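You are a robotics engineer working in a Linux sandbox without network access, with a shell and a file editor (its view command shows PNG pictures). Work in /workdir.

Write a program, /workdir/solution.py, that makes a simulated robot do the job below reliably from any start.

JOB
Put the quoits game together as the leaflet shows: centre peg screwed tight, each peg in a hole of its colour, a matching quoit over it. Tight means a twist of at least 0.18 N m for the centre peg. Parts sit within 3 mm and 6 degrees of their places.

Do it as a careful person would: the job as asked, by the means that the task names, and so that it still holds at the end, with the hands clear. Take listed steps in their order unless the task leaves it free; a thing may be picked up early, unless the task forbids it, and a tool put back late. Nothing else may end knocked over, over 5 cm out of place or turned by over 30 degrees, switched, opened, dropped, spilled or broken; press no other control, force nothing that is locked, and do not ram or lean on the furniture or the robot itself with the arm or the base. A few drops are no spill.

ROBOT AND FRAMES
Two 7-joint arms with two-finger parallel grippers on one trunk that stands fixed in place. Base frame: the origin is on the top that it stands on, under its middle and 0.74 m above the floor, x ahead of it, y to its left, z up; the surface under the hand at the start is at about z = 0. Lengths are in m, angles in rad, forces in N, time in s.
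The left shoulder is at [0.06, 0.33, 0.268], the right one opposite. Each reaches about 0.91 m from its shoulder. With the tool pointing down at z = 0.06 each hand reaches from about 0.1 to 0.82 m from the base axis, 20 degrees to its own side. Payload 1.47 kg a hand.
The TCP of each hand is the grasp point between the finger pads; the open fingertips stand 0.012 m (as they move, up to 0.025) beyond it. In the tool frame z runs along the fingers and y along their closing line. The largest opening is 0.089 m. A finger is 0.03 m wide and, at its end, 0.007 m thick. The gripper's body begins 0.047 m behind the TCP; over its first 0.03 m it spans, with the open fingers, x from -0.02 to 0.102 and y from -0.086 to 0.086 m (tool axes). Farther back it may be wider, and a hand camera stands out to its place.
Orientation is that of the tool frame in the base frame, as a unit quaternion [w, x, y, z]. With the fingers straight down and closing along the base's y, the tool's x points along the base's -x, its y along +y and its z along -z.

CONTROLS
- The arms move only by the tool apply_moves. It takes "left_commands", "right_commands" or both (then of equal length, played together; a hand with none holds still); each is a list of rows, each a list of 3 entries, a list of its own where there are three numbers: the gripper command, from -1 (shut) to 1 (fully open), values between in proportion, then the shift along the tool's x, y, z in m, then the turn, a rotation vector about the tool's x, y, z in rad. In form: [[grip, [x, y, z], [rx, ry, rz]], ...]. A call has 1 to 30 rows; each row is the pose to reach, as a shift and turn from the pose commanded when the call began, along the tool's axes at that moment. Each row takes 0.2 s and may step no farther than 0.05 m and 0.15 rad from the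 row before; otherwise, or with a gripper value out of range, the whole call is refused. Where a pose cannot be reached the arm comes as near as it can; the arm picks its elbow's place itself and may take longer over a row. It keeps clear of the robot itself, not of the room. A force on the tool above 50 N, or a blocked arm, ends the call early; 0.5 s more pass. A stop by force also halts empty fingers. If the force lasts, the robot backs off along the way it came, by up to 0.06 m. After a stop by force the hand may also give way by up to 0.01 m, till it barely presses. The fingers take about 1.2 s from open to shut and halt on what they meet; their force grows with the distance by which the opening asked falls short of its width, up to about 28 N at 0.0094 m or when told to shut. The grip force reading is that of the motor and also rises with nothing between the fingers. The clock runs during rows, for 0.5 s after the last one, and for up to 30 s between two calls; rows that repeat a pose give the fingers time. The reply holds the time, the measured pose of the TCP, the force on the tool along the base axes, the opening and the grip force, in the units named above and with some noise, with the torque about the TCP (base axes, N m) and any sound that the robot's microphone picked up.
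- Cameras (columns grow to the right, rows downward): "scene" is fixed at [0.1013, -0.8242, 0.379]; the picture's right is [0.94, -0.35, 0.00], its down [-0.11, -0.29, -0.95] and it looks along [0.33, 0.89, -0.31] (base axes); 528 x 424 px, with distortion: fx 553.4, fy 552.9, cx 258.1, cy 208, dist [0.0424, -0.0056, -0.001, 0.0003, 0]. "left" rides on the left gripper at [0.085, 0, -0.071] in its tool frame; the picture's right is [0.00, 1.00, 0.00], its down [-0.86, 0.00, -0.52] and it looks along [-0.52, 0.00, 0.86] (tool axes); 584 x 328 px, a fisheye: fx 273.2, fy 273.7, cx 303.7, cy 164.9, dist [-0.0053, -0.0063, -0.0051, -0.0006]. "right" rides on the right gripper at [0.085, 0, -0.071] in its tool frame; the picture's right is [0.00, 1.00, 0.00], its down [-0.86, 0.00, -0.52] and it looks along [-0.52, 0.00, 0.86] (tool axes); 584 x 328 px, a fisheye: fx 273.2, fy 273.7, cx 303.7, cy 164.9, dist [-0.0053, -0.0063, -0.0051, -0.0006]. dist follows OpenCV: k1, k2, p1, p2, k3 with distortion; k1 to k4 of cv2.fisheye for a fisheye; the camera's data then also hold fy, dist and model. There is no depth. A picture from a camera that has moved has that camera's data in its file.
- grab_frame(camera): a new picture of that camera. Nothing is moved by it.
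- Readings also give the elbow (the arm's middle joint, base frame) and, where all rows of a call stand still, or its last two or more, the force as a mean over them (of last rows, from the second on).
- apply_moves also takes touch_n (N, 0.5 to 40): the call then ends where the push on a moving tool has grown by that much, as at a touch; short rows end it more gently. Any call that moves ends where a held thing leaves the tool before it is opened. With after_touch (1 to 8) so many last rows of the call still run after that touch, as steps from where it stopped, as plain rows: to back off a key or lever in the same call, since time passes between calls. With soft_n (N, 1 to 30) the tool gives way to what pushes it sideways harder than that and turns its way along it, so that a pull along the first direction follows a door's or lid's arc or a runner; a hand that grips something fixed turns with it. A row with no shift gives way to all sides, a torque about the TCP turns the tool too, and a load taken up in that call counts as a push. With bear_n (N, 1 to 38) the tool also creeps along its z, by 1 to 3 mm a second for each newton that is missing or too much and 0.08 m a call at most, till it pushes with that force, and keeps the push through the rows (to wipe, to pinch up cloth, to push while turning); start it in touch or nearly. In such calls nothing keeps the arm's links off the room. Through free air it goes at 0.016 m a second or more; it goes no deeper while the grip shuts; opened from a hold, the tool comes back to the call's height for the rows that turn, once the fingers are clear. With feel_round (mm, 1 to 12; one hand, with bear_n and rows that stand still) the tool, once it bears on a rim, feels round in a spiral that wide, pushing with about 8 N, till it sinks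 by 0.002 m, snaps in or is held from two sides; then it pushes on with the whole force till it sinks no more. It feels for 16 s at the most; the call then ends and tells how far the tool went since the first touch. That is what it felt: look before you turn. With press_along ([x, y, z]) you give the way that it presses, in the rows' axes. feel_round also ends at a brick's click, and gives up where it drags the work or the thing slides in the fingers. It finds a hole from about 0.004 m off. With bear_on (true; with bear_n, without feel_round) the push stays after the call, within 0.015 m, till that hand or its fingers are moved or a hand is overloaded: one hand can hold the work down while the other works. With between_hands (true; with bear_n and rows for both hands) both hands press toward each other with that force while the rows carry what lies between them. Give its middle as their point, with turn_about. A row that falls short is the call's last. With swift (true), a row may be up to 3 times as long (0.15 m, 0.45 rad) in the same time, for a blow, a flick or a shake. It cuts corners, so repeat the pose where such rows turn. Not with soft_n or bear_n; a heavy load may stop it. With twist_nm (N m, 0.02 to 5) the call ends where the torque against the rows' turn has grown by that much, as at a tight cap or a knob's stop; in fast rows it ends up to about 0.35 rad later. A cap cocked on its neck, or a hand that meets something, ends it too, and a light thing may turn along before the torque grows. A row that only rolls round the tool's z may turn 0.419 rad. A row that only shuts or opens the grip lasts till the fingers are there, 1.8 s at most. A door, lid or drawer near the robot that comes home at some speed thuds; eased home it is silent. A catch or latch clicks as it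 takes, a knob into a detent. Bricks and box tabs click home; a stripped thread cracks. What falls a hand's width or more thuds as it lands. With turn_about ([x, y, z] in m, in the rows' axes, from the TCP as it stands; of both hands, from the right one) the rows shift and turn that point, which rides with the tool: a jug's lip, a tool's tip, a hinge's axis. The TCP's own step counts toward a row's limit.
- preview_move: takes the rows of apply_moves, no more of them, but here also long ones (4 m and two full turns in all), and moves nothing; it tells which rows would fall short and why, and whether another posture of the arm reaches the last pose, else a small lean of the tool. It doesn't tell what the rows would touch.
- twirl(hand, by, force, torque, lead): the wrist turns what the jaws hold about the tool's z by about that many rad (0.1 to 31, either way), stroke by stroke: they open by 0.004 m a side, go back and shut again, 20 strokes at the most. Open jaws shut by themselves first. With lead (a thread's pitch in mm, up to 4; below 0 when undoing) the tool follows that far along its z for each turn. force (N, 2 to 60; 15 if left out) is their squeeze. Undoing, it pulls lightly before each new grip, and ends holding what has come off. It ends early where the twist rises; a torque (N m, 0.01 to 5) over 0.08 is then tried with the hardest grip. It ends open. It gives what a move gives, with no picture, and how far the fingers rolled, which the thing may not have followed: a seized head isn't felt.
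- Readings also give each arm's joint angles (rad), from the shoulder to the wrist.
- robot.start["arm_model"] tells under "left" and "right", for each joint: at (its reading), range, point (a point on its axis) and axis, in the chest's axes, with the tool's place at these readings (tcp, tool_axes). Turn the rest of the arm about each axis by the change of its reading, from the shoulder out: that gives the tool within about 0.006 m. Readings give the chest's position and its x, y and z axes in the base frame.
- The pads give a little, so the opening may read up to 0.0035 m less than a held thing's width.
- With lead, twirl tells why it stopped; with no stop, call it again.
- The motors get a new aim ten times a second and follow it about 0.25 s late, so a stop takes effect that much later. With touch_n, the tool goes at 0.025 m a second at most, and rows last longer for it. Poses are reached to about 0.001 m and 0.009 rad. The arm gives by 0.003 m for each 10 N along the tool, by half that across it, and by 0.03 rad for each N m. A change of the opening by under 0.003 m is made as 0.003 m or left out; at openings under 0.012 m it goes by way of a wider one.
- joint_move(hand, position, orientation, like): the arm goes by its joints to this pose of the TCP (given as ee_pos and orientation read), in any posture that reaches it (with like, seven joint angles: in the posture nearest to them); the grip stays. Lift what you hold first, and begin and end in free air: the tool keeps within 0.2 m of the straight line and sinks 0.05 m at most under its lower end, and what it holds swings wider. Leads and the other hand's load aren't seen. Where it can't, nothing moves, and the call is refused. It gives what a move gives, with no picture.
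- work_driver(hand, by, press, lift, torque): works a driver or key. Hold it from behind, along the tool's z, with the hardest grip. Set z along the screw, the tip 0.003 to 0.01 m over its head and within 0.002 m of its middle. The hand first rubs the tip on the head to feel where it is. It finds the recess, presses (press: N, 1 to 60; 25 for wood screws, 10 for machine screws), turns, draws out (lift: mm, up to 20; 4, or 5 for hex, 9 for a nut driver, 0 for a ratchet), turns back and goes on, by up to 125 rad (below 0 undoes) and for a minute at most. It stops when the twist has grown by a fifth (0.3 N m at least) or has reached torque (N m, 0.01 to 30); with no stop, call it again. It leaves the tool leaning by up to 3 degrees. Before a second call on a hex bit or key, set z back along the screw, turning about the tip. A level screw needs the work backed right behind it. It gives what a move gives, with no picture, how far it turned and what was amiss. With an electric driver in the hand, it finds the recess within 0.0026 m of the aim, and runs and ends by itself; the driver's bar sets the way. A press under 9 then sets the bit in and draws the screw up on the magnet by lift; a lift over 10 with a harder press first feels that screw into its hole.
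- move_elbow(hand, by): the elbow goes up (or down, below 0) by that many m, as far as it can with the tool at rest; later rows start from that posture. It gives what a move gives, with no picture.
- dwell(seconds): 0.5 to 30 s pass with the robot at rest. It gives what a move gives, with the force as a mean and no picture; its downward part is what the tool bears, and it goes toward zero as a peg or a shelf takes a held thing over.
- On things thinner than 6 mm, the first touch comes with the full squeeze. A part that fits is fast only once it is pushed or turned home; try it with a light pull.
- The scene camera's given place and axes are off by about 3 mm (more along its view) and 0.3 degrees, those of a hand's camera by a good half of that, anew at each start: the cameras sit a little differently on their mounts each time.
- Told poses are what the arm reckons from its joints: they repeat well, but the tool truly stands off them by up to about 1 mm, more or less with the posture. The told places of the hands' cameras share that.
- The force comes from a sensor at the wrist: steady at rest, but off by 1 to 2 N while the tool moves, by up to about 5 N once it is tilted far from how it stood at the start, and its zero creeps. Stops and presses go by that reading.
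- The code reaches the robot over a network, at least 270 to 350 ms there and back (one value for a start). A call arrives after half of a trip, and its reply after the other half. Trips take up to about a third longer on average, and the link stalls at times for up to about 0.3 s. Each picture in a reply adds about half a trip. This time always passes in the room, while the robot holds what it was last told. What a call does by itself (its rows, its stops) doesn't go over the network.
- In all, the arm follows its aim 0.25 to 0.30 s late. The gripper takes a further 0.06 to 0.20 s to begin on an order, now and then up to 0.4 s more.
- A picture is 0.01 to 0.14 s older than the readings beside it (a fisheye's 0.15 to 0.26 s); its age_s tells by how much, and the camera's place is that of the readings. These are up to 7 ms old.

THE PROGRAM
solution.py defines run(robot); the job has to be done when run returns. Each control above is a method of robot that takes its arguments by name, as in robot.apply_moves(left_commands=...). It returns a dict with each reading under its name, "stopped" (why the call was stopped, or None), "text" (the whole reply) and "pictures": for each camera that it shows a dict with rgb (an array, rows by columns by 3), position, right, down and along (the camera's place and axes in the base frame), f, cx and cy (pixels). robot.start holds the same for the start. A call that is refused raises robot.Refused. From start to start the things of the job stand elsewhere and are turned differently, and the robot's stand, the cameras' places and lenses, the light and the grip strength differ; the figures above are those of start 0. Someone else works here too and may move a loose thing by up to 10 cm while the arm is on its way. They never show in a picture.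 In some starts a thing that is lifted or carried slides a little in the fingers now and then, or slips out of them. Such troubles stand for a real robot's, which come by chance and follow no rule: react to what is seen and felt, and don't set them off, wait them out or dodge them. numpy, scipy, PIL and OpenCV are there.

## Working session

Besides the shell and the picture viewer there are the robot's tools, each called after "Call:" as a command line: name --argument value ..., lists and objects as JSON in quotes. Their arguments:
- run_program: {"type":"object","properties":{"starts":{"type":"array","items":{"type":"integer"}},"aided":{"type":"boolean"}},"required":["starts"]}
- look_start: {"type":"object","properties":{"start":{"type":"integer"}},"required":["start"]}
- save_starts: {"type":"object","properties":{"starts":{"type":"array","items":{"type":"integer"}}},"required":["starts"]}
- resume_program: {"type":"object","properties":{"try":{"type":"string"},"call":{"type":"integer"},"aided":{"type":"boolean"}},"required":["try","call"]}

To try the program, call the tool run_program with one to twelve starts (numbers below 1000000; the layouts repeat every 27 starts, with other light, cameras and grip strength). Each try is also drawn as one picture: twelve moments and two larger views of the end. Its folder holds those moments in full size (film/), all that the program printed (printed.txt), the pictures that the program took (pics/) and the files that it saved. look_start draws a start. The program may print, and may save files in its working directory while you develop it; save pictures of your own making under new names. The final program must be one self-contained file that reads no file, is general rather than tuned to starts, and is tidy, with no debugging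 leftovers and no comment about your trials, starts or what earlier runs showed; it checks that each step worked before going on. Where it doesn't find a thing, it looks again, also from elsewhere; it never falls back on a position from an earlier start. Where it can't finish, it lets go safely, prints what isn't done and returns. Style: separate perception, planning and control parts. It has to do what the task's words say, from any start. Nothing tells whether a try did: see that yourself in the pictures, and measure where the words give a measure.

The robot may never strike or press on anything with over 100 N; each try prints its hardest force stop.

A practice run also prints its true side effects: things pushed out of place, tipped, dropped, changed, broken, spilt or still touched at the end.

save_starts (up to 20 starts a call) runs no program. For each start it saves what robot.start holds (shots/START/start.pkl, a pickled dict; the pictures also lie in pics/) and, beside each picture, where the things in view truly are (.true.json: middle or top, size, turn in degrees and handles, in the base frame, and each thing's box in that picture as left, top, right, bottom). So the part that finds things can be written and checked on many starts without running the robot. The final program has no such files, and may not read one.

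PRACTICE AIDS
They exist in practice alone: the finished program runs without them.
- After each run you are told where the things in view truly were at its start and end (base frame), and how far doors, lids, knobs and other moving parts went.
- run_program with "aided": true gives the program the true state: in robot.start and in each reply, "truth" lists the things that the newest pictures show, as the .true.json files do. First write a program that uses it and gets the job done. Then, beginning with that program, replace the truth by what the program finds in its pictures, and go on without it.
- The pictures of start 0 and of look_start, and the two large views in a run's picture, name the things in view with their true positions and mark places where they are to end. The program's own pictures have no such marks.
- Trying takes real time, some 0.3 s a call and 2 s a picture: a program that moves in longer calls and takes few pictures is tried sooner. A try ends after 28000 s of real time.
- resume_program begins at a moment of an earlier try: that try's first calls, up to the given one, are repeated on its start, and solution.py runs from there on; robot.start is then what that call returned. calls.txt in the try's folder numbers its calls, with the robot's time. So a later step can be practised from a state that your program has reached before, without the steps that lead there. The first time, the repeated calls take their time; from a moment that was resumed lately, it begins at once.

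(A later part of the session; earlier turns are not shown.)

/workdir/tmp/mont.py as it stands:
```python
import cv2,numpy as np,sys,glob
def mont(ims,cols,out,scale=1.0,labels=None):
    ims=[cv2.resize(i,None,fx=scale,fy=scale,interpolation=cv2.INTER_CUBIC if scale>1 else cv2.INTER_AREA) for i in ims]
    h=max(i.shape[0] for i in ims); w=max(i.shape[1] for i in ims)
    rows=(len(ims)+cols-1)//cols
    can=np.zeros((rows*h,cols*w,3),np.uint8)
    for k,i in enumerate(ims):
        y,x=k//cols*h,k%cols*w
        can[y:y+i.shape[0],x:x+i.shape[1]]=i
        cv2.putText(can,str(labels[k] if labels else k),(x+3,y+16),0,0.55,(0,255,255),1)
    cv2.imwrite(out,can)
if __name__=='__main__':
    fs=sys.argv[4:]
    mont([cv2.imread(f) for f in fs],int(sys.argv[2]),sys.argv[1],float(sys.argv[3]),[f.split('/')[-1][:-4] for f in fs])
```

```bash
cd /workdir; cat src/90_job.py src/80_body.py
```

```text
# ---- The job ----------------------------------------------------------------

def survey(body):
    """Finds the room and the parts from where the hands stand, and the hand cameras' true places."""
    first = {camera: [body.view(camera, picture)] for camera, picture in body.robot.start["pictures"].items()}
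    for tries_left in (1, 0):
        for name, views in body.look_round().items():
            first[name] += views
        views = [view for own in first.values() for view in own]
        try:
            scene = Scene(find_room(ColourMap(views, (0.25, 0), 0.95, 0.004)))
            break
        except Trouble:
            if not tries_left:
                raise
            for hand in body.hands.values():
                hand.feel_toward(shift(z=0.08) @ hand.pose)
    scene.take_stock(views)
    flat = [part for part in scene.parts if part.kind in ("bar", "quoit")]
    for name in HANDS:
        body.mounts[name] = calibrate(first[name], flat, body.mounts[name])
    return scene, views


class Job:
    """Decides, from what is known of the parts, which step comes next."""

    def __init__(self, robot):
        self.body = Body(robot)
        self.scene, views = survey(self.body)
        self.worker = Worker(self.body, self.scene)
        self.planner = self.worker.planner
        self.first_views, self.site, self.shifted, self.put_backs = views, None, [], 0
        self.tight = self.inspected = False

    def undone(self):
        seats = [f"{seat.name} in its place" for seat in self.scene.seats if not seat.part]
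        return seats + ["centre peg tight"] * (not self.tight) + ["last check"] * (not self.inspected)

    def step(self):
        scene = self.scene
        if scene.held:
            return self.put_back()
        self.put_backs = 0
        if set(scene.missing) - {scene.holder}:
            views, self.first_views = self.first_views, ()
            return self.worker.seek(views)
        self.first_views = ()
        if self.site is None:
            self.site = choose_site(self.planner)
        if scene.upper in scene.built:
            self.site = scene.lower.pose
        else:
            laid = apart(scene.lower.pose, self.site) < 0.015 and abs(wrap(heading(scene.lower.pose) - heading(self.site), np.pi)) < 0.1
            scene.seats[0].part = scene.lower if laid else None
            for part in scene.loose:
                if in_the_way(self.site, part):
                    return self.move_aside(part)
        if scene.centre in scene.built and not self.tight:
            self.worker.screw_tight()
            self.tight = True
            return None
        for stage in (scene.seats[:1], scene.seats[1:2], scene.seats[2:3], scene.seats[3:7], scene.seats[7:]):
            empty = [seat for seat in stage if not seat.part]
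            if empty:
                return self.fill([Seat("lower bar", self.site)] if empty[0] is scene.seats[0] else empty)
        self.verify(scene.seats[3:])
        self.inspected = True
        return None

    def fill(self, seats):
        """Brings a loose part into one of these seats, or a step nearer to it."""
        worker, plans = self.worker, []
        options = {part: [seat for seat in seats if seat.name == part.name] for part in self.scene.loose}
        options = {part: fitting for part, fitting in options.items() if fitting}
        for part, fitting in options.items():
            reach = not part.lying and self.planner.transfer(part, [seat.pose for seat in fitting])
            plans += [(reach, part)] if reach else []
        if not plans:
            part = next(iter(options))
            return self.make_possible(part, [seat.pose for seat in options[part]])
        reach, part = min(plans, key=lambda plan: plan[0].cost)
        if not worker.take(part, reach):
            return None
        seat = worker.bring(options[part])
        if not seat.bar:
            return self.put_down(seat.pose)
        if part.kind == "quoit":
            worker.lay_over_peg(seat)
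        else:
            worker.insert(seat)
        seat.part = part
        if not worker.confirm(seat, worker.look()):
            self.verify([seat])
        return None

    def put_down(self, pose):
        part = self.scene.held
        self.worker.set_down(pose)
        view = self.worker.look()
        stands = part.is_rod and not part.lying and (presence(view, [part]) or 0.0) > 0.8
        if not stands and part not in self.scene.track(view, part):
            self.scene.lose(part)

    def make_possible(self, part, goals):
        """Stands a peg up, passes a part to the other hand, or moves a neighbour that takes the hand's room."""
        if self.shift_part(part, goals):
            return
        before = part.middle
        view = self.worker.look_at(before * [1, 1, 0], 0.3)
        if view:
            self.worker.sight(part, view)
        if np.linalg.norm(part.middle - before) > 0.008:
            return
        stuck = not any(self.planner.picking(hand, part, grip) for hand in HANDS for _, grip in grips_of(part))
        point = part.middle if stuck else goals[0][:3, 3]
        gaps = {other: np.linalg.norm(other.placed_balls()[:, :2] - point[:2], axis=1).min() for other in self.scene.loose
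                if other is not part and (other.kind != "peg" or other.lying)}
        if not any(self.shift_part(other, []) for other in sorted(gaps, key=gaps.get) if gaps[other] < 0.15):
            raise Trouble(f"no hand can bring the {part.name} to its place")

    def move_aside(self, part):
        goals = [placed.pose for placed in finished_game(self.site) if placed.name == part.name]
        if not self.shift_part(part, goals):
            self.make_possible(part, [])

    def shift_part(self, part, goals):
        """Moves a part to a free spot from which it can go on to one of the goals; False if there is none."""
        plan = self.shifted.count(part) < 5 and stopover(self.planner, part, self.site, goals)
        if plan and self.worker.take(part, plan[0]):
            self.shifted.append(part)
            self.put_down(self.worker.bring([Seat(part.name, plan[1])]).pose)
        return bool(plan)

    def put_back(self):
        """Sets the held part down on a free spot. If it has swung round in the fingers, the table turns it back."""
        worker, part = self.worker, self.scene.held
        part.pose = worker.hand.pose @ worker.grip
        self.put_backs += 1
        for grip, lift in ((worker.grip, LIFT), (worker.first_grip, 0.17)) if self.put_backs < 4 else ():
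            for upright in (True, False) if part.is_rod else (False,):
                for spot in free_spots(self.planner, part, self.site, [worker.hand.name], upright):
                    reach = self.planner.placing(worker.hand.name, part, grip, [spot], lift=lift)
                    if reach:
                        worker.travel(reach)
                        worker.grip = grip
                        return self.put_down(spot)
        return worker.give_up_hold()

    def verify(self, seats):
        """Looks until the part of each of these seats has been seen in its place; each quoit gets a look of its own."""
        scene, unseen = self.scene, list(seats)
        for seat in reversed(seats):
            eyes = []
            while seat in unseen and len(eyes) < 3:
                view = self.worker.look_at(seat.pose[:3, 3], 0.27, eyes)
                if not view:
                    break
                eyes.append(view.eye)
                scene.track(view)
                shown = [other for other in unseen if other is seat or other.part.kind != "quoit" and in_plain_view(view, other.part)]
                unseen = [other for other in unseen if other not in shown or not self.worker.confirm(other, view)]
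        for seat in unseen:
            scene.lose(seat.part)
            seat.part = None
        if unseen:
            raise Trouble("not seen in place: " + ", ".join(seat.name for seat in unseen))

    def work(self):
        troubles = 0
        for _ in range(90):
            if not self.undone() or troubles > 16:
                return
            try:
                self.step()
            except Trouble as trouble:
                print(f"Trouble: {trouble}")
                troubles += 1
                self.recover()

    def recover(self):
        self.planner.avoid_last_attempt()
        for action in (self.worker.check_hold, self.worker.lift_clear):
            try:
                action()
            except Trouble as trouble:
                print(f"Trouble: {trouble}")

    def withdraw(self):
        """Lets go of anything still held, and takes the hands away from the game."""
        worker = self.worker
        for _ in range(5):
            with suppress(Trouble):
                if self.scene.held:
                    self.put_back()
        worker.lift_clear()
        other = other_hand(worker.hand.name)
        worker.rest(worker.hand, self.planner.parks_beside(other, self.body.postures[other], hand_balls(FULL_GAP)))


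def run(robot):
    try:
        job = Job(robot)
    except Trouble as trouble:
        print(f"Nothing is done: {trouble}")
        return
    job.work()
    try:
        job.withdraw()
    except Trouble as trouble:
        print(f"Trouble: {trouble}")
    print("Not done: " + "; ".join(job.undone()) if job.undone() else "The quoits game is put together.")
# =============================================================================
# CONTROL
# =============================================================================

# ---- Plain moves ------------------------------------------------------------

class Body:
    """The robot: its newest readings, its cameras and its hands."""

    def __init__(self, robot):
        self.robot, self.readings, self.postures = robot, {}, {}
        self.arms = {name: Arm(robot.start, name) for name in HANDS}
        self.hands = {name: Hand(self, name) for name in HANDS}
        self.mounts = {camera: np.eye(4) for camera in robot.start["pictures"]}
        self.depths = {camera: [] for camera in HANDS}
        self.note(robot.start)

    def note(self, reply):
        self.readings.update(reply)
        self.postures.update({name: np.array(self.readings[f"{name}_joint angles"]) for name in HANDS})

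    def command(self, control, **arguments):
        """Calls one of the robot's controls; returns why it was stopped, or None."""
        try:
            reply = getattr(self.robot, control)(**arguments)
        except self.robot.Refused as refusal:
            raise NoWay(f"a move was refused ({refusal})") from refusal
        self.note(reply)
        return reply["stopped"]

    def view(self, camera, picture=None):
        """A new picture, or the given one, with the robot itself left out."""
        view = View(picture or self.robot.grab_frame(camera=camera)["pictures"][camera], self.mounts[camera])
        for name, arm in self.arms.items():
            centres, radii = arm.spheres(self.postures[name], hand_balls(self.hands[name].gap))
            view.hide(np.c_[centres[0], radii])
        view.hide(mast_balls())
        return view

    def refine_mount(self, camera, view, parts):
        """Corrects a camera's place along its view by the sizes of all close parts that it has shown so far."""
        mount, depths = self.mounts[camera], self.depths[camera]
        misfits = [depth_misfit(view, part) for part in parts if np.linalg.norm(part.middle - view.eye) < 0.3]
        depths += [mount[2, 3]] * (not depths) + [mount[2, 3] + misfit for misfit in misfits if misfit is not None]
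        self.mounts[camera] = mount @ shift(z=np.median(depths) - mount[2, 3])

    def look_round(self):
        """Views from both hand cameras while the wrists roll through most of a turn."""
        wrists = {name: self.postures[name][6] * self.arms[name].signs[6] for name in HANDS}
        steps = {name: -np.copysign(min(1.56, (abs(wrist) + 2.85) / 3), wrist) for name, wrist in wrists.items()}
        views = {name: [] for name in HANDS}
        for _ in range(3):
            rows = {f"{name}_commands": self.hands[name].rows(np.zeros(3), steps[name] * UP, 4) for name in HANDS}
            self.command("apply_moves", twist_nm=1.5, **rows)
            for name in HANDS:
                views[name].append(self.view(name))
        return views


class Hand:
    """One arm's readings and moves. Moves that are not meant to touch anything fail if they are stopped."""

    def __init__(self, body, name):
        self.body, self.name, self.grip_order = body, name, 1.0

    def reading(self, what):
        return self.body.readings[f"{self.name}_{what}"]

    @property
    def pose(self):
        pose = shift(*self.reading("ee_pos"))
        pose[:3, :3] = Rotation.from_quat(np.roll(self.reading("orientation"), -1)).as_matrix()
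        return pose

    @property
    def posture(self):
        return self.body.postures[self.name]

    @property
    def gap(self):
        return self.reading("finger_gap")

    def rows(self, way, twist, count):
        """Even steps to a shift and turn along the tool's axes, and a row of rest."""
        shares = np.minimum(np.arange(1, count + 2) / count, 1)
        return [[self.grip_order, (share * way).tolist(), (share * twist).tolist()] for share in shares]

    def play(self, way, twist, count, **options):
        return self.body.command("apply_moves", **{f"{self.name}_commands": self.rows(way, twist, count)}, **options)

    def go(self, pose, step, **options):
        relative = inverse(self.pose) @ pose
        way, twist = relative[:3, 3], rotvec(relative)
        count = int(max(np.linalg.norm(way) / step, np.linalg.norm(twist) / 0.1)) + 1
        return self.play(way, twist, min(count, 29), **options)

    def expect_free(self, stopped):
        if stopped:
            raise Trouble(f"the {self.name} arm was {stopped}")

    def move(self, pose):
        self.expect_free(self.go(pose, 0.025))

    def rise(self, height):
        self.move(shift(z=height) @ self.pose)

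    def feel_toward(self, pose, force=5.0, step=0.005):
        """Goes toward a pose; returns whether it touched something on the way."""
        return bool(self.go(pose, step, touch_n=force))

    def roll(self, angle, step, **options):
        return self.play(np.zeros(3), angle * UP, int(abs(angle) / step) + 1, **options)

    def order_gap(self, gap):
        self.grip_order = float(np.clip(2 * gap / FULL_GAP - 1, -1, 1))

    def set_gap(self, gap):
        self.order_gap(gap)
        self.play(np.zeros(3), np.zeros(3), 1)

    def swing(self, posture, splits=3):
        """Goes straight in the joints to a posture; in shorter legs if the robot won't go there in one."""
        pose = self.body.arms[self.name].tool(posture)[0]
        orientation = np.roll(Rotation.from_matrix(pose[:3, :3]).as_quat(), 1)
        try:
            self.expect_free(self.body.command("joint_move", hand=self.name, position=pose[:3, 3].tolist(),
                                               orientation=orientation.tolist(), like=posture.tolist()))
        except NoWay:
            if not splits:
                raise
            self.swing((self.posture + posture) / 2, splits - 1)
            self.swing(posture, splits - 1)
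```

```bash
cd /workdir; cat src/55_scene.py src/70_site.py
```

```text
# ---- Keeping track of the parts ---------------------------------------------

def recognise(view, part):
    """Support for a part close to where it is expected, and the part as the picture shows it."""
    score, part = sharpen(view, part, turning=part.kind in ("bar", "holder") or part.lying)
    if score < 0.12:
        return 0.0, part
    if part.kind == "bar":
        return fit_bar(view, part, BAR[2] * UP)
    fits = [fit(view, part)]
    if part.lying and part.kind == "centre peg":  # its colour doesn't tell its head from its foot
        fits.append(fit(view, part.at(lying_pose(part, *part.middle[:2], np.arctan2(*-part.pose[1::-1, 2])))))
    return max(fits, key=lambda item: item[0])


def in_plain_view(view, part):
    distance = np.linalg.norm(part.middle - view.eye)
    share = view.sees(part.placed_balls()[:, :3]).mean()
    return distance < min(0.5, 1.7 * view.eye[2]) and share > (0.3 if part.kind == "bar" else 0.55)


def presence(view, parts):
    """The share of the parts' places that shows their colours; None if too little of them is in view."""
    shares, weight = view.sample(np.vstack([part.placed_balls()[:, :3] for part in parts]))
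    colours = {part.colour for part in parts} | {"wood" for part in parts if not part.is_rod}
    if np.mean(weight > 0) > 0.2:
        return shares[weight > 0][:, [COLOURS.index(colour) for colour in colours]].max(axis=1).mean()
    return None


def is_in_place(view, seat, found):
    """Whether a part sits as it should. Only a free view from above tells a quoit's place exactly."""
    tolerance = 0.003
    if found.kind == "quoit":
        slant = np.arccos(unit(view.eye - found.middle)[2])
        hidden = 1 - view.sees(carry(seat.pose, circle(DISC_RADIUS))).mean()
        tolerance = 0.0023 + 0.0003 * seat.refits + 0.003 * max(ramp(slant, 0.25, 0.6), ramp(hidden, 0.3, 0.7))
    square = found.kind != "bar" or abs(wrap(heading(found.pose) - heading(seat.pose), np.pi)) < np.radians(4)
    return square and lean(found.pose) < np.radians(6) and apart(found.pose, seat.pose) < tolerance


def overlap(part, other):
    ours, theirs = part.placed_balls(), other.placed_balls()
    return np.any(np.linalg.norm(ours[:, None, :3] - theirs[:, :3], axis=-1) < 0.8 * (ours[:, None, 3] + theirs[:, 3]))


def find_in_hand(view, part, tool):
    """Support for a held part, and the part as the picture shows it, also if it has slid in the fingers."""
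    spreads = ROD_IN_HAND if part.is_rod else IN_HAND
    pitches = np.array([0.08, 0.17, 0.3] + [0.42, 0.55, 0.7] * (part.kind == "bar"))
    swung = [tool @ shift(x, 0, z) @ turn(y=pitch) @ inverse(tool) @ part.pose
             for x, z, pitch in lattice([0, -0.008, 0.008], [0, 0.008], np.r_[0, pitches, -pitches])]
    elsewhere = [part.pose @ shift(x) for x in np.linspace(-0.1, 0.1, 21) if part.kind == "bar"]
    support, found = fit(view, part, spreads, tool)
    for poses in (swung, elsewhere):
        fits = [fit(view, part.at(pose), spreads, tool) for pose in poses if support < 0.6]
        support, found = max([(support, found)] + [item for item in fits if item[0] > support + 0.15], key=lambda item: item[0])
    point = {"bar": BAR[2], "peg": TENON_LENGTH, "centre peg": 0.0}[part.kind] * UP
    risen = (found.pose @ inverse(part.pose) @ tool - tool)[2, 3]
    if abs(risen) < 0.007:  # the height in the fingers is known better than the picture tells it
        found = found.at(along_sight(view.eye, found.pose, point, carry(found.pose, point)[2] - risen))
    return support, found


def find_quoit_in_hand(view, quoit, tool, squeeze):
    """Like `find_in_hand`. The fingers flatten a quoit along their closing line; it can only slide across that."""
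    level = flat_pose(*tool[:2, 3], np.arctan2(-tool[0, 1], tool[1, 1]))
    flattened = tool @ np.diag([1, 1 - QUOIT_GIVE * squeeze, 1, 1]) @ inverse(tool) @ quoit.pose
    fits = [fit(view, quoit.at(shift(*x * level[:3, 0]) @ flattened), (0.006, 0.002, 0, 0, 0, 0), level)
            for x in (0, -0.008, 0.008)]
    support, found = max(fits[:1] + [item for item in fits if item[0] > fits[0][0] + 0.1], key=lambda item: item[0])
    slide = (found.pose - flattened)[:3, 3] @ level[:3, 0]
    return support, quoit.at(shift(*slide * level[:3, 0]) @ quoit.pose)


class Scene:
    """What is known of the room and the parts: which are found, where they are and which are in place."""

    def __init__(self, room):
        self.room, self.parts, self.held = room, [], None
        self.missing = game_parts()
        self.lower, self.upper, self.centre = self.missing[:3]
        self.seats = seats_of(self.lower, self.upper)
        self.holder = Part("holder", "brown", np.eye(4))
        self.missing.insert(0, self.holder)

    @property
    def built(self):
        return [seat.part for seat in self.seats if seat.part]

    @property
    def loose(self):
        return [part for part in self.parts if part not in self.built + [self.held, self.holder]]

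    def lose(self, part):
        if part in self.parts:
            self.parts.remove(part)
            self.missing.append(part)

    def relocate(self, part, pose):
        """Gives a part a new pose; what is built on a bar goes with it."""
        if part not in self.built or part.kind != "bar":
            part.pose = pose
            return
        part.pose = nearest_same(part, pose, part.pose)
        other = self.upper if part is self.lower else self.lower
        if other in self.built:
            askew = wrap(heading(other.pose) - heading(pose) - np.pi / 2, np.pi)
            other.pose = flat_pose(*pose[:2, 3], heading(other.pose) - askew + np.clip(askew, -NOTCH_PLAY, NOTCH_PLAY))
        for seat in self.seats[2:]:
            if seat.part:
                seat.part.pose = seat.pose

    def candidates(self, colour_map, part, least):
        """Where a missing part may be, as (score, part), the best first."""
        ways = [part.at(np.eye(4) if part.lying or part.pose[2, 3] > 0.01 else shift(z=part.pose[2, 3]))]
        ways += [part.at(lying_pose(part))] if part.is_rod else []
        ways += [part.at(shift(z=BAR[2]))] if part.kind == "quoit" and self.upper in self.built else []
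        found = [item for way in ways for item in search(colour_map, self.room, way, least)]
        if part.kind == "peg" and self.holder in self.parts:
            in_holes = [sharpen(colour_map, part.at(self.holder.pose @ shift(x, 0, PEG_FOOT)), False) for x in HOLDER_HOLES]
            found = [item for item in found if item[1].lying or not self.over_holder(item[1], 0.02)]
            found += [(np.sqrt(score), peg) for score, peg in in_holes if score > least / 2]
        found.sort(key=lambda item: -item[0])
        alike = [other for other in self.parts if other is not part and (other.kind, other.colour) == (part.kind, part.colour)]
        return [(score, candidate) for score, candidate in found if not any(overlap(candidate, other) for other in alike)
                and (not on_the_cross(candidate) or apart(candidate.pose, self.lower.pose) < BAR[0] / 2)]

    def take_stock(self, views):
        """Looks for the missing parts; returns points at which a closer look may find the rest."""
        colour_map, hints = ColourMap(views, self.room.table[:3, 3], 0.82, 0.004), []
        for part in list(self.missing):
            found = self.candidates(colour_map, part, 0.12)
            if found and found[0][0] > 0.36:
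                self.relocate(part, found[0][1].pose)
                self.missing.remove(part)
                self.parts.append(part)
            else:
                hints += [candidate.middle for _, candidate in found[:2]]
        weight = ndimage.uniform_filter(np.minimum(colour_map.sheet(1)[..., -1], 8), 15)[::10, ::10].ravel()
        places = lattice(colour_map.xs[::10], colour_map.ys[::10], [0])
        last_seen = [part.middle * [1, 1, 0] for part in self.missing if part is not self.holder] or [np.zeros(3)]
        places = places[np.argsort(weight + 12 * np.linalg.norm(places[:, None] - last_seen, axis=-1).min(axis=1))]
        return hints + list(places[self.room.openness(places, 0.03) > 0.03])

    def track(self, view, wanted=None):
        """Brings the poses of the flat parts, and of the wanted one, up to date; returns those that the picture shows."""
        view = view.without([self.held] if self.held else [])
        bare = view.without([part for part in self.built if part.kind != "bar"])
        seen = []
        for part in sorted(self.parts, key=lambda part: part is wanted):
            own = bare if part in self.built else view
            passed_over = part is self.held or part.kind != "bar" and (part in self.built or part.is_rod and not part.lying)
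            if part not in self.parts or part is not wanted and (passed_over or not in_plain_view(own, part)):
                continue
            support, found = self.find_on_cross(view, part, part) if on_the_cross(part) else recognise(own, part)
            if support < 0.5:
                support, found = self.find_moved(view, part, 0.85 if part is wanted else 0.6)
            if support >= 0.5:
                if part is self.holder and np.abs(nearest_same(part, found.pose, part.pose) - part.pose).max() > 0.15:
                    self.lose_pegs_in_holder()
                self.relocate(part, found.pose)
                seen.append(part)
        return seen

    def find_moved(self, view, part, doubt):
        """Like `recognise`, for a part that somebody may have moved, with all that is built on it.

        It has to show less than `doubt` at its old place, and clearly more at the new one.
        """
        whole = self.built if part in self.built else [part]
        before = presence(view, whole)
        if before is None or before > doubt:
            return 0.0, part
        view = view.without([other for other in self.parts if other.colour == part.colour and other.kind != "bar" and other not in whole])
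        for _, candidate in self.candidates(ColourMap([view], part.middle, 0.28, 0.003), part, 0.3):
            support, found = recognise(view, candidate)
            move = found.pose @ inverse(part.pose)
            after = presence(view, [other.at(move @ other.pose) for other in whole]) or 0.0
            if support > 0.6 and after > max(before + 0.15, 0.7) and np.linalg.norm(found.middle - part.middle) < 0.2:
                return support, found
        return 0.0, part

    def lose_pegs_in_holder(self):
        for part in self.loose:
            if part.kind == "peg" and self.over_holder(part):
                self.lose(part)

    def over_holder(self, part, margin=0.0):
        local = np.abs(carry(inverse(self.holder.pose), part.middle)) - margin
        return self.holder in self.parts and local[0] < HOLDER[0] / 2 and local[1] < HOLDER[1] / 2

    def measure_seat(self, view, seat):
        """Fits the bar that carries a seat, and at a peg's hole the disc round it, to a close picture."""
        view = view.without([part for part in self.parts if part is self.held or part.is_rod or part.kind == "quoit"])
        x = HOLE_OFFSET * np.sign(seat.local[0, 3])
        support, bar = fit_bar(view, seat.bar, np.array([x, 0, BAR[2]]), (5, 3, 2, 2))
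        if support > 0.5 and x:
            _, bar = fit(view, bar, (0.001, 0.001, 0, 0, 0, 0), reaches=(2, 2), outlines=[disc_outline(x, bar.colour)])
        if support > 0.5:
            self.relocate(seat.bar, bar.pose)
        return support > 0.5

    def sees_seat(self, view, seat):
        """Measures a seat as well as the picture allows; returns whether it shows the seat's bar, or the cross."""
        return (self.measure_seat(view, seat) or seat.bar in self.track(view, seat.bar)
                or len(self.built) > 2 and (presence(view.without([self.held] if self.held else []), self.built) or 0.0) > 0.8)

    def find_on_cross(self, view, part, expected):
        """Support for a peg or quoit close to where it is expected on the cross, and the part as the picture shows it."""
        view = view.without([other for other in self.built if other.is_rod and other is not part])
        outlines = [outline.where(~self.lost_against_bars(view, carry(expected.pose, outline.points), outline.colours))
                    for outline in outlines_of(view, expected)]
        spreads = (0.0005, 0.0005, 0, 0.04, 0.04, 0) if part.is_rod else (0.01, 0.01, 0, 0, 0, 0)
        return fit(view, expected, spreads, expected.pose, (10, 6, 3, 2, 2), outlines)

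    def lost_against_bars(self, view, points, colours):
        """Which points of an outline lie in front of wood or of a disc that has the outline's own colour."""
        behind = view.eye + (points - view.eye) * (view.eye[2] - BAR[2]) / (view.eye[2] - points[:, 2:])
        x, y, _ = np.abs([carry(inverse(bar.pose), behind) for bar in (self.lower, self.upper)]).transpose(2, 0, 1)
        if "wood" in colours:
            return np.any((x < BAR[0] / 2 + 0.002) & (y < BAR[1] / 2 + 0.002), axis=0)
        return np.any(np.hypot(x - HOLE_OFFSET, y) < DISC_RADIUS + 0.002, axis=0)

    def find_seated(self, view, seat):
        """Support for the part of a seat, and the part as the picture shows it."""
        expected = seat.part.at(seat.pose)
        if expected.kind == "bar":
            return recognise(view.without([other for other in self.built if other.kind != "bar"]), expected)
        return self.find_on_cross(view, seat.part, expected)
# ---- Where to build, and where to put things aside --------------------------

def footprint():
    """Discs that cover the finished game, seen from above."""
    arm = np.array([[0.05, 0, 0, 0.03], [HOLE_OFFSET, 0, 0, QUOIT_RADIUS + QUOIT_TUBE]])
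    return np.vstack([moved_balls(turn(z=quarter * np.pi / 2), arm) for quarter in range(4)])


def plan_gap(poses, spheres, others):
    """Gap, seen from above, between `spheres` at each of the poses and other spheres."""
    centres = spheres[:, :3] @ poses[:, :3, :3].transpose(0, 2, 1) + poses[:, None, :3, 3]
    return gap_between(centres[..., :2], spheres[:, 3], others[:, :2], others[:, 3])


def fixed_shadow(planner):
    """Discs that cover the robot's feet and the leaflet."""
    leaflet = balls(lattice(np.linspace(-0.18, 0.18, 9), [-0.065, 0, 0.065], [0]), 0.04)
    return np.vstack([balls([[0, 0, 0], [-0.06, 0, 0]], 0.07), moved_balls(planner.room.leaflet, leaflet)]
                     + [balls(arm.shoulder, 0.1) for arm in planner.arms.values()])


def in_the_way(site, part):
    """Whether a loose part has to go before the bars can be laid. The upper bar only has to let the lower one in."""
    if part.name == "lower bar" or part.kind == "peg" and not part.lying:
        return False
    needed = part.balls() if part.kind == "bar" else footprint()
    return plan_gap(site[None], needed, part.placed_balls())[0] < 0.012


def table_places(planner, inset, cell=0.025):
    places = lattice(np.arange(-0.4, 0.9, cell), np.arange(-1.0, 1.0, cell), [0])
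    return places[planner.room.inset(places) > inset]


def strain(planner, hand, points):
    """Cost of working at points with the fingers straight down: none at a comfortable distance."""
    shoulder = planner.arms[hand].shoulder[:2]
    distance = np.linalg.norm(points[..., :2] - shoulder, axis=-1)
    way = points[..., None, :2] + np.linspace(0, 0.8, 8)[:, None] * (shoulder - points[..., None, :2])
    past_mast = np.linalg.norm(way - [-0.08, 0], axis=-1).min(axis=-1)
    return (4 * ramp(distance, 0.33, 0.2) ** 2 + 4 * ramp(distance, 0.56, 0.73) ** 2 + 2 * ramp(past_mast, 0.17, 0.08)
            + 20 * ((distance < 0.2) | (distance > 0.72)))


def site_trouble(planner, site, peg_hands, holder):
    """Cost of the moves at a site, or infinity if a step cannot be done there."""
    game = finished_game(site)
    total = 0.0
    for count, part in reversed(list(enumerate(game))):
        there = holder + (game[:count] if part.kind != "peg" else [p for p in game[:7] if p is not part])
        grips = grips_of(part)[:{"bar": 4, "quoit": 2}.get(part.kind, 1)]
        spin = STROKE / 2 if part.kind == "centre peg" else 0.0
        reach = cheapest(planner.placing(hand, part, grip, [part.pose], there, spin)
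                         for hand in (peg_hands if part.kind == "peg" else HANDS) for _, grip in grips)
        if not reach:
            return np.inf
        total += reach.cost
    return total


def choose_site(planner):
    """The pose of the lower bar at which the game is built with the fewest and easiest moves."""
    parts = [part for part in planner.parts if part.kind != "holder"]
    holder = [part for part in planner.parts if part.kind == "holder"]
    lower = next(part for part in parts if part.name == "lower bar")
    effort = {part: {hand: planner.picking_cost(hand, part) for hand in HANDS} for part in parts}
    sites = np.concatenate([lower.pose[None], flat_poses(table_places(planner, 0.16), np.arange(6) * np.pi / 12)])
    fixed = np.vstack([fixed_shadow(planner)] + [part.placed_balls() for part in holder])
    room = plan_gap(sites, footprint(), fixed)
    costs = 3 * ramp(room, 0.1, 0.01) ** 2 + 2 * ramp(planner.room.inset(sites[:, :3, 3]), 0.22, 0.16) + 100 * (room < 0.01)
    costs[1:] += 2.0
    holes = circle(HOLE_OFFSET, count=4) @ sites[:, :3, :3].transpose(0, 2, 1) + sites[:, None, :3, 3]
    at_holes = {hand: strain(planner, hand, holes).mean(axis=1) for hand in HANDS}
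    at_middle = {hand: strain(planner, hand, sites[:, :3, 3]) for hand in HANDS}
    for part in parts:
        work = at_holes if part.kind in ("peg", "quoit") else at_middle
        direct = np.min([work[hand] + min(effort[part][hand], 30) for hand in HANDS], axis=0)
        passed_on = np.minimum(*work.values()) + min(*effort[part].values(), 30) + (25 if part.kind == "peg" else 3)
        costs += np.minimum(direct, passed_on)
        if part is not lower and part.kind != "peg":
            gap = plan_gap(sites, footprint(), part.placed_balls())
            costs += 2.5 * (gap < 0.02) + 0.7 * ramp(gap, 0.06, 0.02)
    peg_hands = [hand for hand in HANDS if all(effort[part][hand] < np.inf for part in parts if part.kind == "peg")] or HANDS
    best, best_cost = None, np.inf
    for _ in range(30):
        k = np.argmin(costs)
        if costs[k] + 3 > best_cost or costs[k] == np.inf:
            break
        site = sites[k]
        if k and abs(wrap(heading(site) - heading(lower.pose), np.pi)) > np.pi / 4:
            site = site @ turn(z=np.pi / 2)
        total = costs[k] + 0.4 * site_trouble(planner, site, peg_hands, holder)
        if total < best_cost:
            best, best_cost = site, total
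        turned = np.abs(wrap(np.arctan2(sites[:, 1, 0], sites[:, 0, 0]) - heading(site), np.pi / 2))
        costs[(np.linalg.norm(sites[:, :2, 3] - site[:2, 3], axis=1) < 0.04) & (turned < 0.3)] = np.inf
    if best is None:
        raise Trouble("there is no place on the table at which both arms can build the game")
    return best


def free_spots(planner, part, site, hands, upright=False):
    """Poses on the bare table, clear of the game's place, at which these hands can work on a part."""
    places = table_places(planner, 0.07)
    local = lying_pose(part) if part.is_rod and not upright else np.eye(4)
    turns = 1 if part.kind == "quoit" or upright else 12
    poses = flat_poses(places, np.arange(turns) * (np.pi if part.kind == "bar" else 2 * np.pi) / turns, local)
    taken = np.vstack([fixed_shadow(planner), moved_balls(site, footprint())] + [p.placed_balls() for p in planner.others(part)])
    middles = poses[:, :3, :3] @ carry(inverse(part.pose), part.middle) + poses[:, :3, 3]
    costs = sum(strain(planner, hand, middles) for hand in hands) + np.linalg.norm(middles - part.middle, axis=1)
    costs += 0.5 * np.linalg.norm(middles - site[:3, 3], axis=1) + 30 * (np.linalg.norm((middles - part.middle)[:, :2], axis=1) < 0.04)
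    poses, middles, costs = (array[costs < 25] for array in (poses, middles, costs))
    room = plan_gap(poses, part.balls(), taken) if len(poses) else np.zeros(0)
    ends = part.balls()[:, :3] @ poses[:, :3, :3].transpose(0, 2, 1) + poses[:, None, :3, 3]
    costs += 3 * ramp(room, 0.08, 0.02) ** 2 + np.where((room > 0.02) & (planner.room.inset(ends).min(axis=1) > 0.04), 0, np.inf)
    for _ in range(12):
        if not len(costs) or costs.min() == np.inf:
            return
        best = np.argmin(costs)
        yield poses[best]
        costs[np.linalg.norm(middles - middles[best], axis=1) < 0.05] = np.inf


def stopover(planner, part, site, goals):
    """The way to take a part and a spot to bring it to, from which it can go on to one of the goals, if any.

    A peg is stood up there; if it lies too awkwardly for that, it is laid where this can be done next.
    """
    def goes_on(placed, hand):
        if placed.lying:
            return planner.picking(hand, placed, grips_of(placed)[0][1], planner.others(part))
        return not goals or planner.transfer(placed, goals, [hand], planner.others(part))

    points = np.array([goal[:3, 3] for goal in goals] or [part.middle])
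    costs = {(taker, bringer): planner.picking_cost(taker, part) + strain(planner, bringer, points).min() + (taker != bringer)
             for taker in HANDS for bringer in HANDS}
    for upright in (True, False) if part.lying else (part.is_rod,):
        for taker, bringer in sorted((pair for pair in costs if costs[pair] < 25), key=costs.get):
            for spot in free_spots(planner, part, site, {taker, bringer}, upright):
                reach = planner.transfer(part, [spot], [taker], fitting=False)
                if reach and goes_on(part.at(spot), bringer):
                    return reach, spot
    return None
```

```bash
cd /workdir; cat tmp/lg.py; cat tmp/dev.py; ls runs | tail -14
```

```text
import sys,pickle,time,glob; sys.path.insert(0,'/workdir/tmp')
from sol import *
from mont import mont
np.set_printoptions(suppress=True, linewidth=200, legacy='1.25')
st0=pickle.load(open('/workdir/shots/0/start.pkl','rb')); arms={h:Arm(st0,h) for h in HANDS}
def mm(v): return np.round(np.asarray(v) * 1000, 1).tolist()
def load(run):
    L=pickle.load(open((glob.glob(f'/workdir/runs/{run}/log.pkl')+glob.glob(f'/workdir/runs/{run}*/log.pkl'))[0],'rb')); return {e['n']:e for e in L[3:]}|{i:e for i,e in enumerate(L[:3])}
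def toolof(st,h):
    T=shift(*st[h+'_ee_pos']);T[:3,:3]=Rotation.from_quat(np.roll(st[h+'_orientation'],-1)).as_matrix();return T
def viewof(e,mount=None):
    v=View(dict(e['pic'],rgb=cv2.imdecode(e['png'],1)),e['mount'] if mount is None else mount); st=e['st']
    for h in HANDS:
        C,r=arms[h].spheres(st[h+'_joint angles'],hand_balls(st[h+'_finger_gap'])); v.hide(np.c_[C[0],r])
    v.hide(mast_balls()); return v
def partsof(e):
    P=[];held=None;built=[]
    for k,c,pose,h,b in e['parts']:
        p=Part(k,c,pose); P.append(p)
        if h: held=p; p.pose=toolof(e['st'],e['camera'])@e['grip']
        if b: built.append(p)
    return P,held,built
def named(P,n): return [p for p in P if p.name==n]
def draw(view,items,S=3,crop=None,reach=2,gamma=.7):
    im=cv2.resize(view.rgb[...,::-1].astype(np.uint8),None,fx=S,fy=S,interpolation=cv2.INTER_CUBIC)
    im=(255*(im/255.)**gamma).astype(np.uint8); U=[]
    for it in items:
        e,pose=(match_part(view,it,reach),it.pose) if isinstance(it,Part) else it
        if not len(e.points): continue
        uv=view.project(carry(pose,e.points)); U.append(uv)
        for a,b,w in zip(uv,e.found,e.weights):
            cv2.circle(im,tuple(np.round((a+.5)*S-.5).astype(int)),1,(255,255,255),-1)
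            if w>.2: cv2.circle(im,tuple(np.round((b+.5)*S-.5).astype(int)),1,(0,255,0),-1)
    if crop is None: return im
    if np.isscalar(crop):
        U=np.vstack(U); lo=np.maximum(U.min(0)-crop,0).astype(int); hi=(U.max(0)+crop).astype(int); crop=(*lo,*hi)
    return im[crop[1]*S:crop[3]*S,crop[0]*S:crop[2]*S]
def fitin(im,w=500,h=420):
    s=min(w/im.shape[1],h/im.shape[0]); return cv2.resize(im,None,fx=s,fy=s,interpolation=cv2.INTER_AREA if s<1 else cv2.INTER_CUBIC)
def sheet(run,ns,cols=3,w=584,crop=None,over=True):
    L=load(run); ims=[]
    for n in ns:
        e=L[n]; v=viewof(e); P,held,built=partsof(e)
        ims.append(fitin(draw(v,[p for p in P if np.linalg.norm(p.middle-v.eye)<.5] if over else [],2,crop),w,w))
    mont(ims,cols,'/workdir/tmp/a.jpg',labels=[str(n) for n in ns])
if __name__=='__main__':
    a=sys.argv; sheet(a[1],list(map(int,a[2].split(','))),int(a[3]) if len(a)>3 else 3,int(a[4]) if len(a)>4 else 584)
# ---- practice harness
import pickle, time, traceback
DEV = dict(truth=[], n=2, log=[], t0=time.time(), job=None, calls=0)
np.set_printoptions(suppress=True, linewidth=200, legacy='1.25')
def mm(v): return np.round(np.asarray(v) * 1000, 1).tolist()
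import builtins
DIAG = open('diag.txt', 'w')
def say(*a): builtins.print('[%4.0f p%d c%d]' % (DEV.get('time', 0), DEV['n'], DEV['calls']), *a, file=DIAG, flush=True)
def print(*a): builtins.print('[%d]' % DEV.get('time', 0), *a); say(*a)
class Proxy:
    def __init__(s, r): s.r, s.start, s.Refused = r, r.start, r.Refused
    def __getattr__(s, name):
        def call(**k):
            try: rep = getattr(s.r, name)(**k)
            except s.Refused as e: say('   REFUSED', name, str(e)[:80]); raise
            DEV['calls'] += 1
            if name == 'grab_frame': DEV['truth'] = rep.get('truth', []); DEV['n'] += 1; DEV['pic'] = (k['camera'], rep['pictures'][k['camera']])
            else:
                DEV['time'] = rep['time_s']
                if rep['stopped'] and 'as much as was asked' not in rep['stopped']: say('   STOP', name, rep['stopped'][:150])
                if name == 'joint_move':
                    d = np.array(rep[k['hand'] + '_joint angles']) - k['like']
                    if np.abs(d).max() > 0.3: say('   JM off', d.round(2), np.round(k['like'], 2))
                snd = {a: b for a, b in rep.items() if 'sound' in a or 'hear' in a}
                if snd: say('   SOUND', snd)
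            return rep
        return call
def terr(part):
    T = [t for t in DEV['truth'] if t['name'].endswith(part.name if part.kind != 'holder' else 'holder')]
    if not T: return '?'
    t = min(T, key=lambda t: np.linalg.norm(part.middle - t['centre']))
    mid = part.middle if part.is_rod else carry(part.pose, [0, 0, {'quoit': .007, 'holder': .011}.get(part.kind, .016 if part.colour == 'red' else .01)])
    s = str(mm(mid - t['centre'])).replace(' ', '')
    if part.kind in ('bar', 'holder'): s += 'y%.1f' % wrap(np.degrees(heading(part.pose)) - t['yaw'], 180)
    if t['tilt'] or lean(part.pose) > .01: s += 't%d/%.1f' % (t['tilt'], np.degrees(lean(part.pose)))
    return s
def short(p): return ''.join(w[0] for w in p.name.split())
def hook(cls, name, before=None, after=None):
    f = getattr(cls, name)
    def g(self, *a, **k):
        if before: before(self, *a, **k)
        r = f(self, *a, **k)
        if after: after(self, r, *a, **k)
        return r
    setattr(cls, name, g)
def logview(body, view, camera, picture=None):
    j = DEV['job']; sc = getattr(j, 'scene', None); w = getattr(j, 'worker', None)
    pic = picture or DEV['pic'][1]
    DEV['log'].append(dict(n=DEV['n'], camera=camera, png=cv2.imencode('.png', np.asarray(pic['rgb']))[1], pic={k: v for k, v in pic.items() if k != 'rgb'},
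        st={k: v for k, v in body.readings.items() if k.startswith(('left', 'right')) and 'joints' not in k}, mount=body.mounts[camera], truth=DEV['truth'],
        parts=[(p.kind, p.colour, p.pose.copy(), p is sc.held, p in sc.built) for p in sc.parts] if sc else [], grip=w and w.grip,
        room=sc and (sc.room.table, sc.room.half_size, sc.room.leaflet)))
hook(Body, 'view', after=logview)
hook(Job, '__init__', before=lambda s, r: DEV.update(job=s), after=lambda s, r, _: say('survey: missing', [p.name for p in s.scene.missing], 'mounts', {h: (mm(s.body.mounts[h][:3, 3]), mm(rotvec(s.body.mounts[h]))) for h in HANDS}, '\n     ', ' '.join(short(p) + str(np.round(p.middle[:2], 3)) + 'L' * int(p.lying) for p in s.scene.parts)))
hook(Scene, 'track', after=lambda s, r, v, w=None: say('  track', ' '.join(short(p) + terr(p) for p in r)))
hook(Scene, 'measure_seat', after=lambda s, r, v, seat: say('  seat', r, terr(seat.bar), mm(seat.pose[:2, 3])))
hook(Scene, 'find_seated', after=lambda s, r, v, seat: say('  seated', seat.name, '%.2f' % r[0], 'off', mm((r[1].pose - seat.pose)[:2, 3]), 'lean %.1f' % np.degrees(lean(r[1].pose)), terr(r[1])))
hook(Scene, 'take_stock', after=lambda s, r, v: say('  stock', len(v), 'missing', [p.name for p in s.missing]))
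hook(Worker, 'take', before=lambda s, p, r: say('TAKE', p.name, r.hand, 'cost %.1f' % r.cost, 'at', p.middle.round(3), 'tilt %.0f' % np.degrees(np.pi - lean(r.contact)), 'q', r.posture.round(1)), after=lambda s, res, p, r: say('  took', res, s.hand.gap, s.hand.reading('grip_force')))
hook(Worker, 'bring', before=lambda s, seats: say(' BRING', [x.pose[:2, 3].round(3).tolist() for x in seats]), after=lambda s, r, seats: say('  q', s.hand.posture.round(1)))
hook(Worker, 'look_at', before=lambda s, p, *a: say(' LOOK AT', p.round(2)))
hook(Worker, 'let_go', before=lambda s: say('  let go at', mm((s.hand.pose @ s.grip)[:3, 3]), 'F', s.hand.reading('wrist_force')))
hook(Worker, 'screw_tight', before=lambda s: say('SCREW'))
hook(Worker, 'tighten', after=lambda s, r: say('  twist %.2f' % r))
hook(Hand, 'roll', after=lambda s, r, a, st, **k: k and say('   roll %.2f' % a, 'stop' * bool(r), mm(s.pose[:3, 3]), 'F', s.reading('wrist_force'), 'M', s.reading('moment'), s.gap))
hook(HoleSearch, 'missed', before=lambda s, o: say('   miss aim', mm(s.best()), 'at', mm(o)))
hook(Worker, 'touch_down', after=lambda s, r, pose, h: say('   touch', r, mm(s.offset(pose)), 'F', s.hand.reading('wrist_force')))
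hook(Worker, 'press_home', after=lambda s, r, seat, h: say('   press', r, mm(s.offset(seat.pose))))
class Enough(BaseException): pass
def cap(s):
    if DEV.get('time', 0) > CAP_S or DEV.get('tr', 0) >= CAP_T: raise Enough()
hook(Job, 'step', before=cap)
hook(Job, 'recover', before=lambda s: DEV.update(tr=DEV.get('tr', 0) + 1))
CAP_S, CAP_T = 2200, 10
hook(Job, 'work', after=lambda s, r: say('final', ' '.join(short(p) + terr(p) for p in s.scene.parts)))
hook(Job, 'verify', before=lambda s, seats: say('VERIFY', len(seats)))
hook(Scene, 'find_moved', after=lambda s, r, v, p, d: r[0] and print('MOVED', p.name, mm(r[1].middle - p.middle), terr(r[1])))
hook(Job, 'put_back', before=lambda s: say('PUT BACK'))
hook(Job, 'shift_part', before=lambda s, p, g: say('SHIFT', p.name))
_fih = find_in_hand
def find_in_hand(view, part, tool):
    r = _fih(view, part, tool); d = inverse(tool) @ r[1].pose @ inverse(part.pose) @ tool
    say('  in hand %.2f' % r[0], 'd', mm(d[:3, 3]), 'rot', np.degrees(rotvec(d)).round(1).tolist(), 'origin moved', mm((inverse(tool) @ r[1].pose - inverse(tool) @ part.pose)[:3, 3]), terr(r[1])); return r
_fq = find_quoit_in_hand
def find_quoit_in_hand(view, part, tool, f):
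    r = _fq(view, part, tool, f); say('  in hand %.2f' % r[0], 'moved', mm((r[1].pose - part.pose)[:3, 3]), terr(r[1])); return r
_cs = choose_site
def choose_site(p):
    r = _cs(p); say('site', r[:2, 3].round(3), np.degrees(heading(r)).round()); return r
def judge(job, r):
    out = []
    for seat in job.scene.seats[7:]:
        for e in reversed(DEV['log']):
            near = [t for t in e['truth'] if np.hypot(*(np.array(t['centre'][:2]) - seat.pose[:2, 3])) < .02 and 'holder' not in t['name']]
            q = [t for t in near if t['name'] == seat.name]; p = [t for t in near if t['name'] == seat.name.replace('quoit', 'peg')]
            if q and p: out.append('%.1f/z%d,%d/t%d,%d' % (1000 * np.hypot(*np.subtract(q[0]['centre'], p[0]['centre'])[:2]), round(1000 * q[0]['centre'][2]), round(1000 * p[0]['centre'][2]), q[0]['tilt'], p[0]['tilt'])); break
        else: out.append('?')
    print('JUDGE', ' '.join(o.replace('/z27,53/t0,0', '') for o in out), 'twist', DEV.get('twist'))
hook(Job, 'work', after=judge)
hook(Worker, 'tighten', after=lambda s, r: DEV.update(twist=round(r, 2)))
_run = run
def run(robot):
    try: _run(Proxy(robot))
    except Enough: print('CAPPED')
    except Exception: print(traceback.format_exc())
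    finally:
        say('END'); pickle.dump(DEV['log'], open('log.pkl', 'wb'))
018_start49
018_start50
019_start33
019_start34
019_start44
019_start47
019_start51
019_start52
019_start53
019_start54
019_start55
019_start58
019_start64
019_start67
```

```bash
cd /workdir; grep -n "" runs/019_start54/diag.txt | awk -F'[][ ]+' '{print}' | sed -n 1,400p | cut -c1-200 | grep -n -i -B8 -A8 "stopped\|Trouble" | head -120
```

```text
60-60:[ 251 p25 c105]    roll 4.40  [526.2, -424.8, 95.5] F [-4.8, 0.4, 8.7] M [-0.01, 0.07, 0.01] 0.0249
61-61:[ 257 p26 c109]   track ub[0.0,-0.3,0.0]y0.0 lb[0.0,0.7,0.0]y0.9
62-62:[ 267 p26 c112]    roll 4.40  [526.1, -424.6, 96.3] F [-3.2, -0.2, 8.1] M [-0.06, 0.06, 0.01] 0.0249
63-63:[ 273 p27 c116]   track ub[0.4,-0.7,0.0]y0.7 lb[0.4,0.3,0.0]y0.5
64-64:[ 282 p27 c119]    roll 4.40  [528.3, -424.3, 96.1] F [-2.2, 2.1, 8.8] M [0.03, 0.08, 0.02] 0.0244
65-65:[ 289 p28 c123]   track ub[0.7,-0.2,0.0]y0.3 lb[-0.3,0.8,0.0]y0.0
66-66:[ 297 p28 c126]    roll 4.40  [527.5, -424.9, 95.5] F [-3.1, -0.9, 7.8] M [0.02, 0.15, 0.02] 0.0249
67-67:[ 303 p29 c130]   track ub[0.5,-0.2,0.0]y0.3 lb[-0.5,0.8,0.0]y0.0
68:68:[ 311 p29 c133]    STOP apply_moves stopped in row 15 (right hand): the torque grew by the amount asked; the commanded pose is now the measured one
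69-69:[ 311 p29 c133]    roll 4.40 stop [527.8, -424.7, 94.9] F [0.1, 1.1, 0.4] M [-0.02, -0.14, -0.01] 0.0244
70-70:[ 316 p30 c137]   track lb[0.2,-0.1,0.0]y0.2
71-71:[ 321 p30 c140]    roll 0.04  [527.1, -424.8, 97.8] F [-4.6, 1.3, 8.9] M [0.07, 0.06, -0.03] 0.0249
72-72:[ 323 p30 c141]    roll 0.04  [527.2, -424.8, 97.8] F [-4.7, 0.9, 8.4] M [-0.06, 0.01, 0.06] 0.0249
73-73:[ 324 p30 c142]    roll 0.04  [527.5, -424.8, 97.3] F [-4.5, 0.7, 9.1] M [-0.01, 0.08, 0.11] 0.0249
74-74:[ 326 p30 c143]    roll 0.04  [527.9, -424.9, 97.3] F [-4.3, 0.7, 8.7] M [-0.02, 0.09, 0.15] 0.0244
75-75:[ 328 p30 c144]    roll 0.04  [528.0, -425.0, 97.2] F [-1.8, -0.3, 7.0] M [-0.05, 0.04, 0.12] 0.0244
76-76:[ 329 p30 c145]    roll 0.04  [528.0, -425.1, 97.1] F [-1.4, 0.0, 6.8] M [-0.02, 0.0, 0.22] 0.0244
--
90-90:[ 386 p33 c171]    press True [1.1, 0.0, -0.1]
91-91:[ 386 p33 c171]   let go at [631.6, -454.1, 4.9] F [-0.1, 0.4, 0.9]
92-92:[ 390 p34 c174]   seat True [-0.5,-0.7,0.0]y0.7 [630.6, -454.2]
93-93:[ 390 p34 c174]   seated blue peg 0.93 off [-0.0, 0.0] lean 0.2 [-1.4,0.6,-0.0]
94-94:[ 390 p34 c174] TAKE red peg right cost 0.5 at [0.254 0.325 0.055] tilt 0 q [ 1.3  0.9  0.   0.9 -0.   1.4  0.1]
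95-95:[ 403 p35 c180]   track h[-0.4,0.2,-0.0]y-0.5 rp[-0.1,0.2,-0.0]
96-96:[ 415 p35 c184]   took True 0.0177 20.7
97-97:[ 415 p35 c184]  BRING [[0.556, -0.322], [0.497, -0.53]]
98:98:[ 419 p35 c186]    STOP joint_move stopped (right hand): the force on the tool passed its limit at 50 N (the readings are from after the stop); the commanded pose is now the measured on
99:99:[ 419 p35 c186] Trouble: the right arm was stopped (right hand): the force on the tool passed its limit at 50 N (the readings are from after the stop); the commanded pose is now the measured one
100-100:[ 419 p35 c186] PUT BACK
101-101:[ 432 p35 c190]    touch True [0.6, 0.7, -0.2] F [0.1, 0.3, 0.6]
102-102:[ 432 p35 c190]   let go at [375.6, -149.3, 0.0] F [0.1, 0.3, 0.6]
103-103:[ 436 p36 c193] TAKE red peg right cost 0.1 at [ 0.376 -0.149  0.048] tilt 0 q [ 0.5 -0.3 -0.   2.5  0.   1.  -0. ]
104-104:[ 440 p37 c196]   track lb[1.8,1.5,0.0]y0.2 ub[1.8,1.5,0.0]y0.8 rq[-0.4,-0.3,0.0] bq[1.0,1.0,0.0] bq[3.4,-0.0,0.0] rp[-0.2,-0.8,0.0]
105-105:[ 452 p37 c200]   took True 0.0177 21.2
106-106:[ 452 p37 c200]  BRING [[0.558, -0.32], [0.499, -0.527]]
107-107:[ 458 p38 c204]   in hand 0.82 d [-0.2, 0.1, 0.0] rot [0.0, 0.0, 0.0] origin moved [-0.2, 0.1, 0.0] [-0.9,0.3,-0.2]
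--
218-218:[ 803 p71 c367]   seat True [-0.3,-0.2,0.0]y0.3 [498.4, -529.2]
219-219:[ 803 p71 c367]   seated red peg 0.92 off [0.1, 0.1] lean 0.3 [1.4,-0.9,-0.0]
220-220:[ 803 p71 c367]   seat True [-1.0,0.5,0.0]y0.5 [631.1, -453.4]
221-221:[ 803 p71 c367]   seated blue peg 0.88 off [0.0, -0.1] lean 0.5 [0.4,1.3,-0.0]
222-222:[ 803 p71 c367]   seat True [-0.4,0.5,0.0]y0.5 [423.5, -395.6]
223-223:[ 803 p71 c367]   seated blue peg 0.00 off [0.0, 0.0] lean 0.0 [-0.5,0.4,0.0]
224-224:[ 803 p71 c367]   seat True [-0.4,0.5,0.0]y0.5 [423.5, -395.6]
225-225:[ 803 p71 c367]   seated blue quoit 0.72 off [2.4, 0.8] lean 0.0 [0.9,0.2,0.0]
226:226:[ 803 p71 c367] Trouble: the blue quoit does not sit right
227-227:[ 803 p71 c367] TAKE blue quoit right cost 4.9 at [ 0.426 -0.395  0.03 ] tilt 50 q [-0.6  0.1 -0.   2.3  0.9  1.3 -2.4]
228-228:[ 810 p72 c371]   track bq[0.5,1.1,0.0]
229-229:[ 822 p72 c375]   took True 0.0139 21.0
230-230:[ 822 p72 c375]  BRING [[0.424, -0.396]]
231-231:[ 824 p73 c378]   in hand 0.58 moved [-0.5, -1.7, 0.0] [0.4,1.4,-1.0]t1/0.2
232-232:[ 824 p73 c378]   track 
233-233:[ 824 p73 c378]   seat True [1.5,-0.3,-0.0]y0.9 [425.2, -397.1]
234-234:[ 826 p73 c379]   q [-0.6  0.1 -0.   2.3  0.9  1.3 -2.4]
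--
255-255:[ 851 p78 c395]   seat True [-0.5,0.4,0.0]y0.5 [423.5, -395.8]
256-256:[ 851 p78 c395]   seated blue peg 0.00 off [0.0, 0.0] lean 0.0 [-0.5,0.2,0.0]
257-257:[ 851 p78 c395]   seat True [-0.4,0.4,0.0]y0.5 [423.5, -395.7]
258-258:[ 851 p78 c395]   seated blue quoit 0.69 off [-0.4, -0.9] lean 0.0 [0.1,-0.6,0.0]
259-259:[ 851 p78 c395]  LOOK AT [ 0.63 -0.45  0.02]
260-260:[ 857 p79 c398]   track lb[-0.1,-0.8,0.0]y0.1
261-261:[ 857 p79 c398]   seat True [-0.3,-0.8,0.0]y0.6 [631.9, -454.5]
262-262:[ 857 p79 c398]   seated blue quoit 0.72 off [-2.3, 0.7] lean 0.0 [-0.4,0.2,0.0]
263:263:[ 857 p79 c398] Trouble: the blue quoit does not sit right
264-264:[ 857 p79 c398] TAKE blue quoit right cost 4.9 at [ 0.63  -0.454  0.03 ] tilt 50 q [-0.8  0.7  0.4  1.5  0.5  1.5 -2.2]
265-265:[ 865 p80 c402]   track bq[-0.6,1.1,0.0]
266-266:[ 876 p80 c406]   took True 0.0125 21.0
267-267:[ 876 p80 c406]  BRING [[0.632, -0.454]]
268-268:[ 879 p81 c409]   in hand 0.57 moved [-0.0, -0.2, 0.0] [0.3,1.4,-0.1]
269-269:[ 879 p81 c409]   track 
270-270:[ 879 p81 c409]   seat True [-0.6,-0.1,-0.0]y0.3 [631.3, -454.4]
271-271:[ 881 p81 c410]   q [-0.8  0.7  0.4  1.5  0.5  1.5 -2.2]
```

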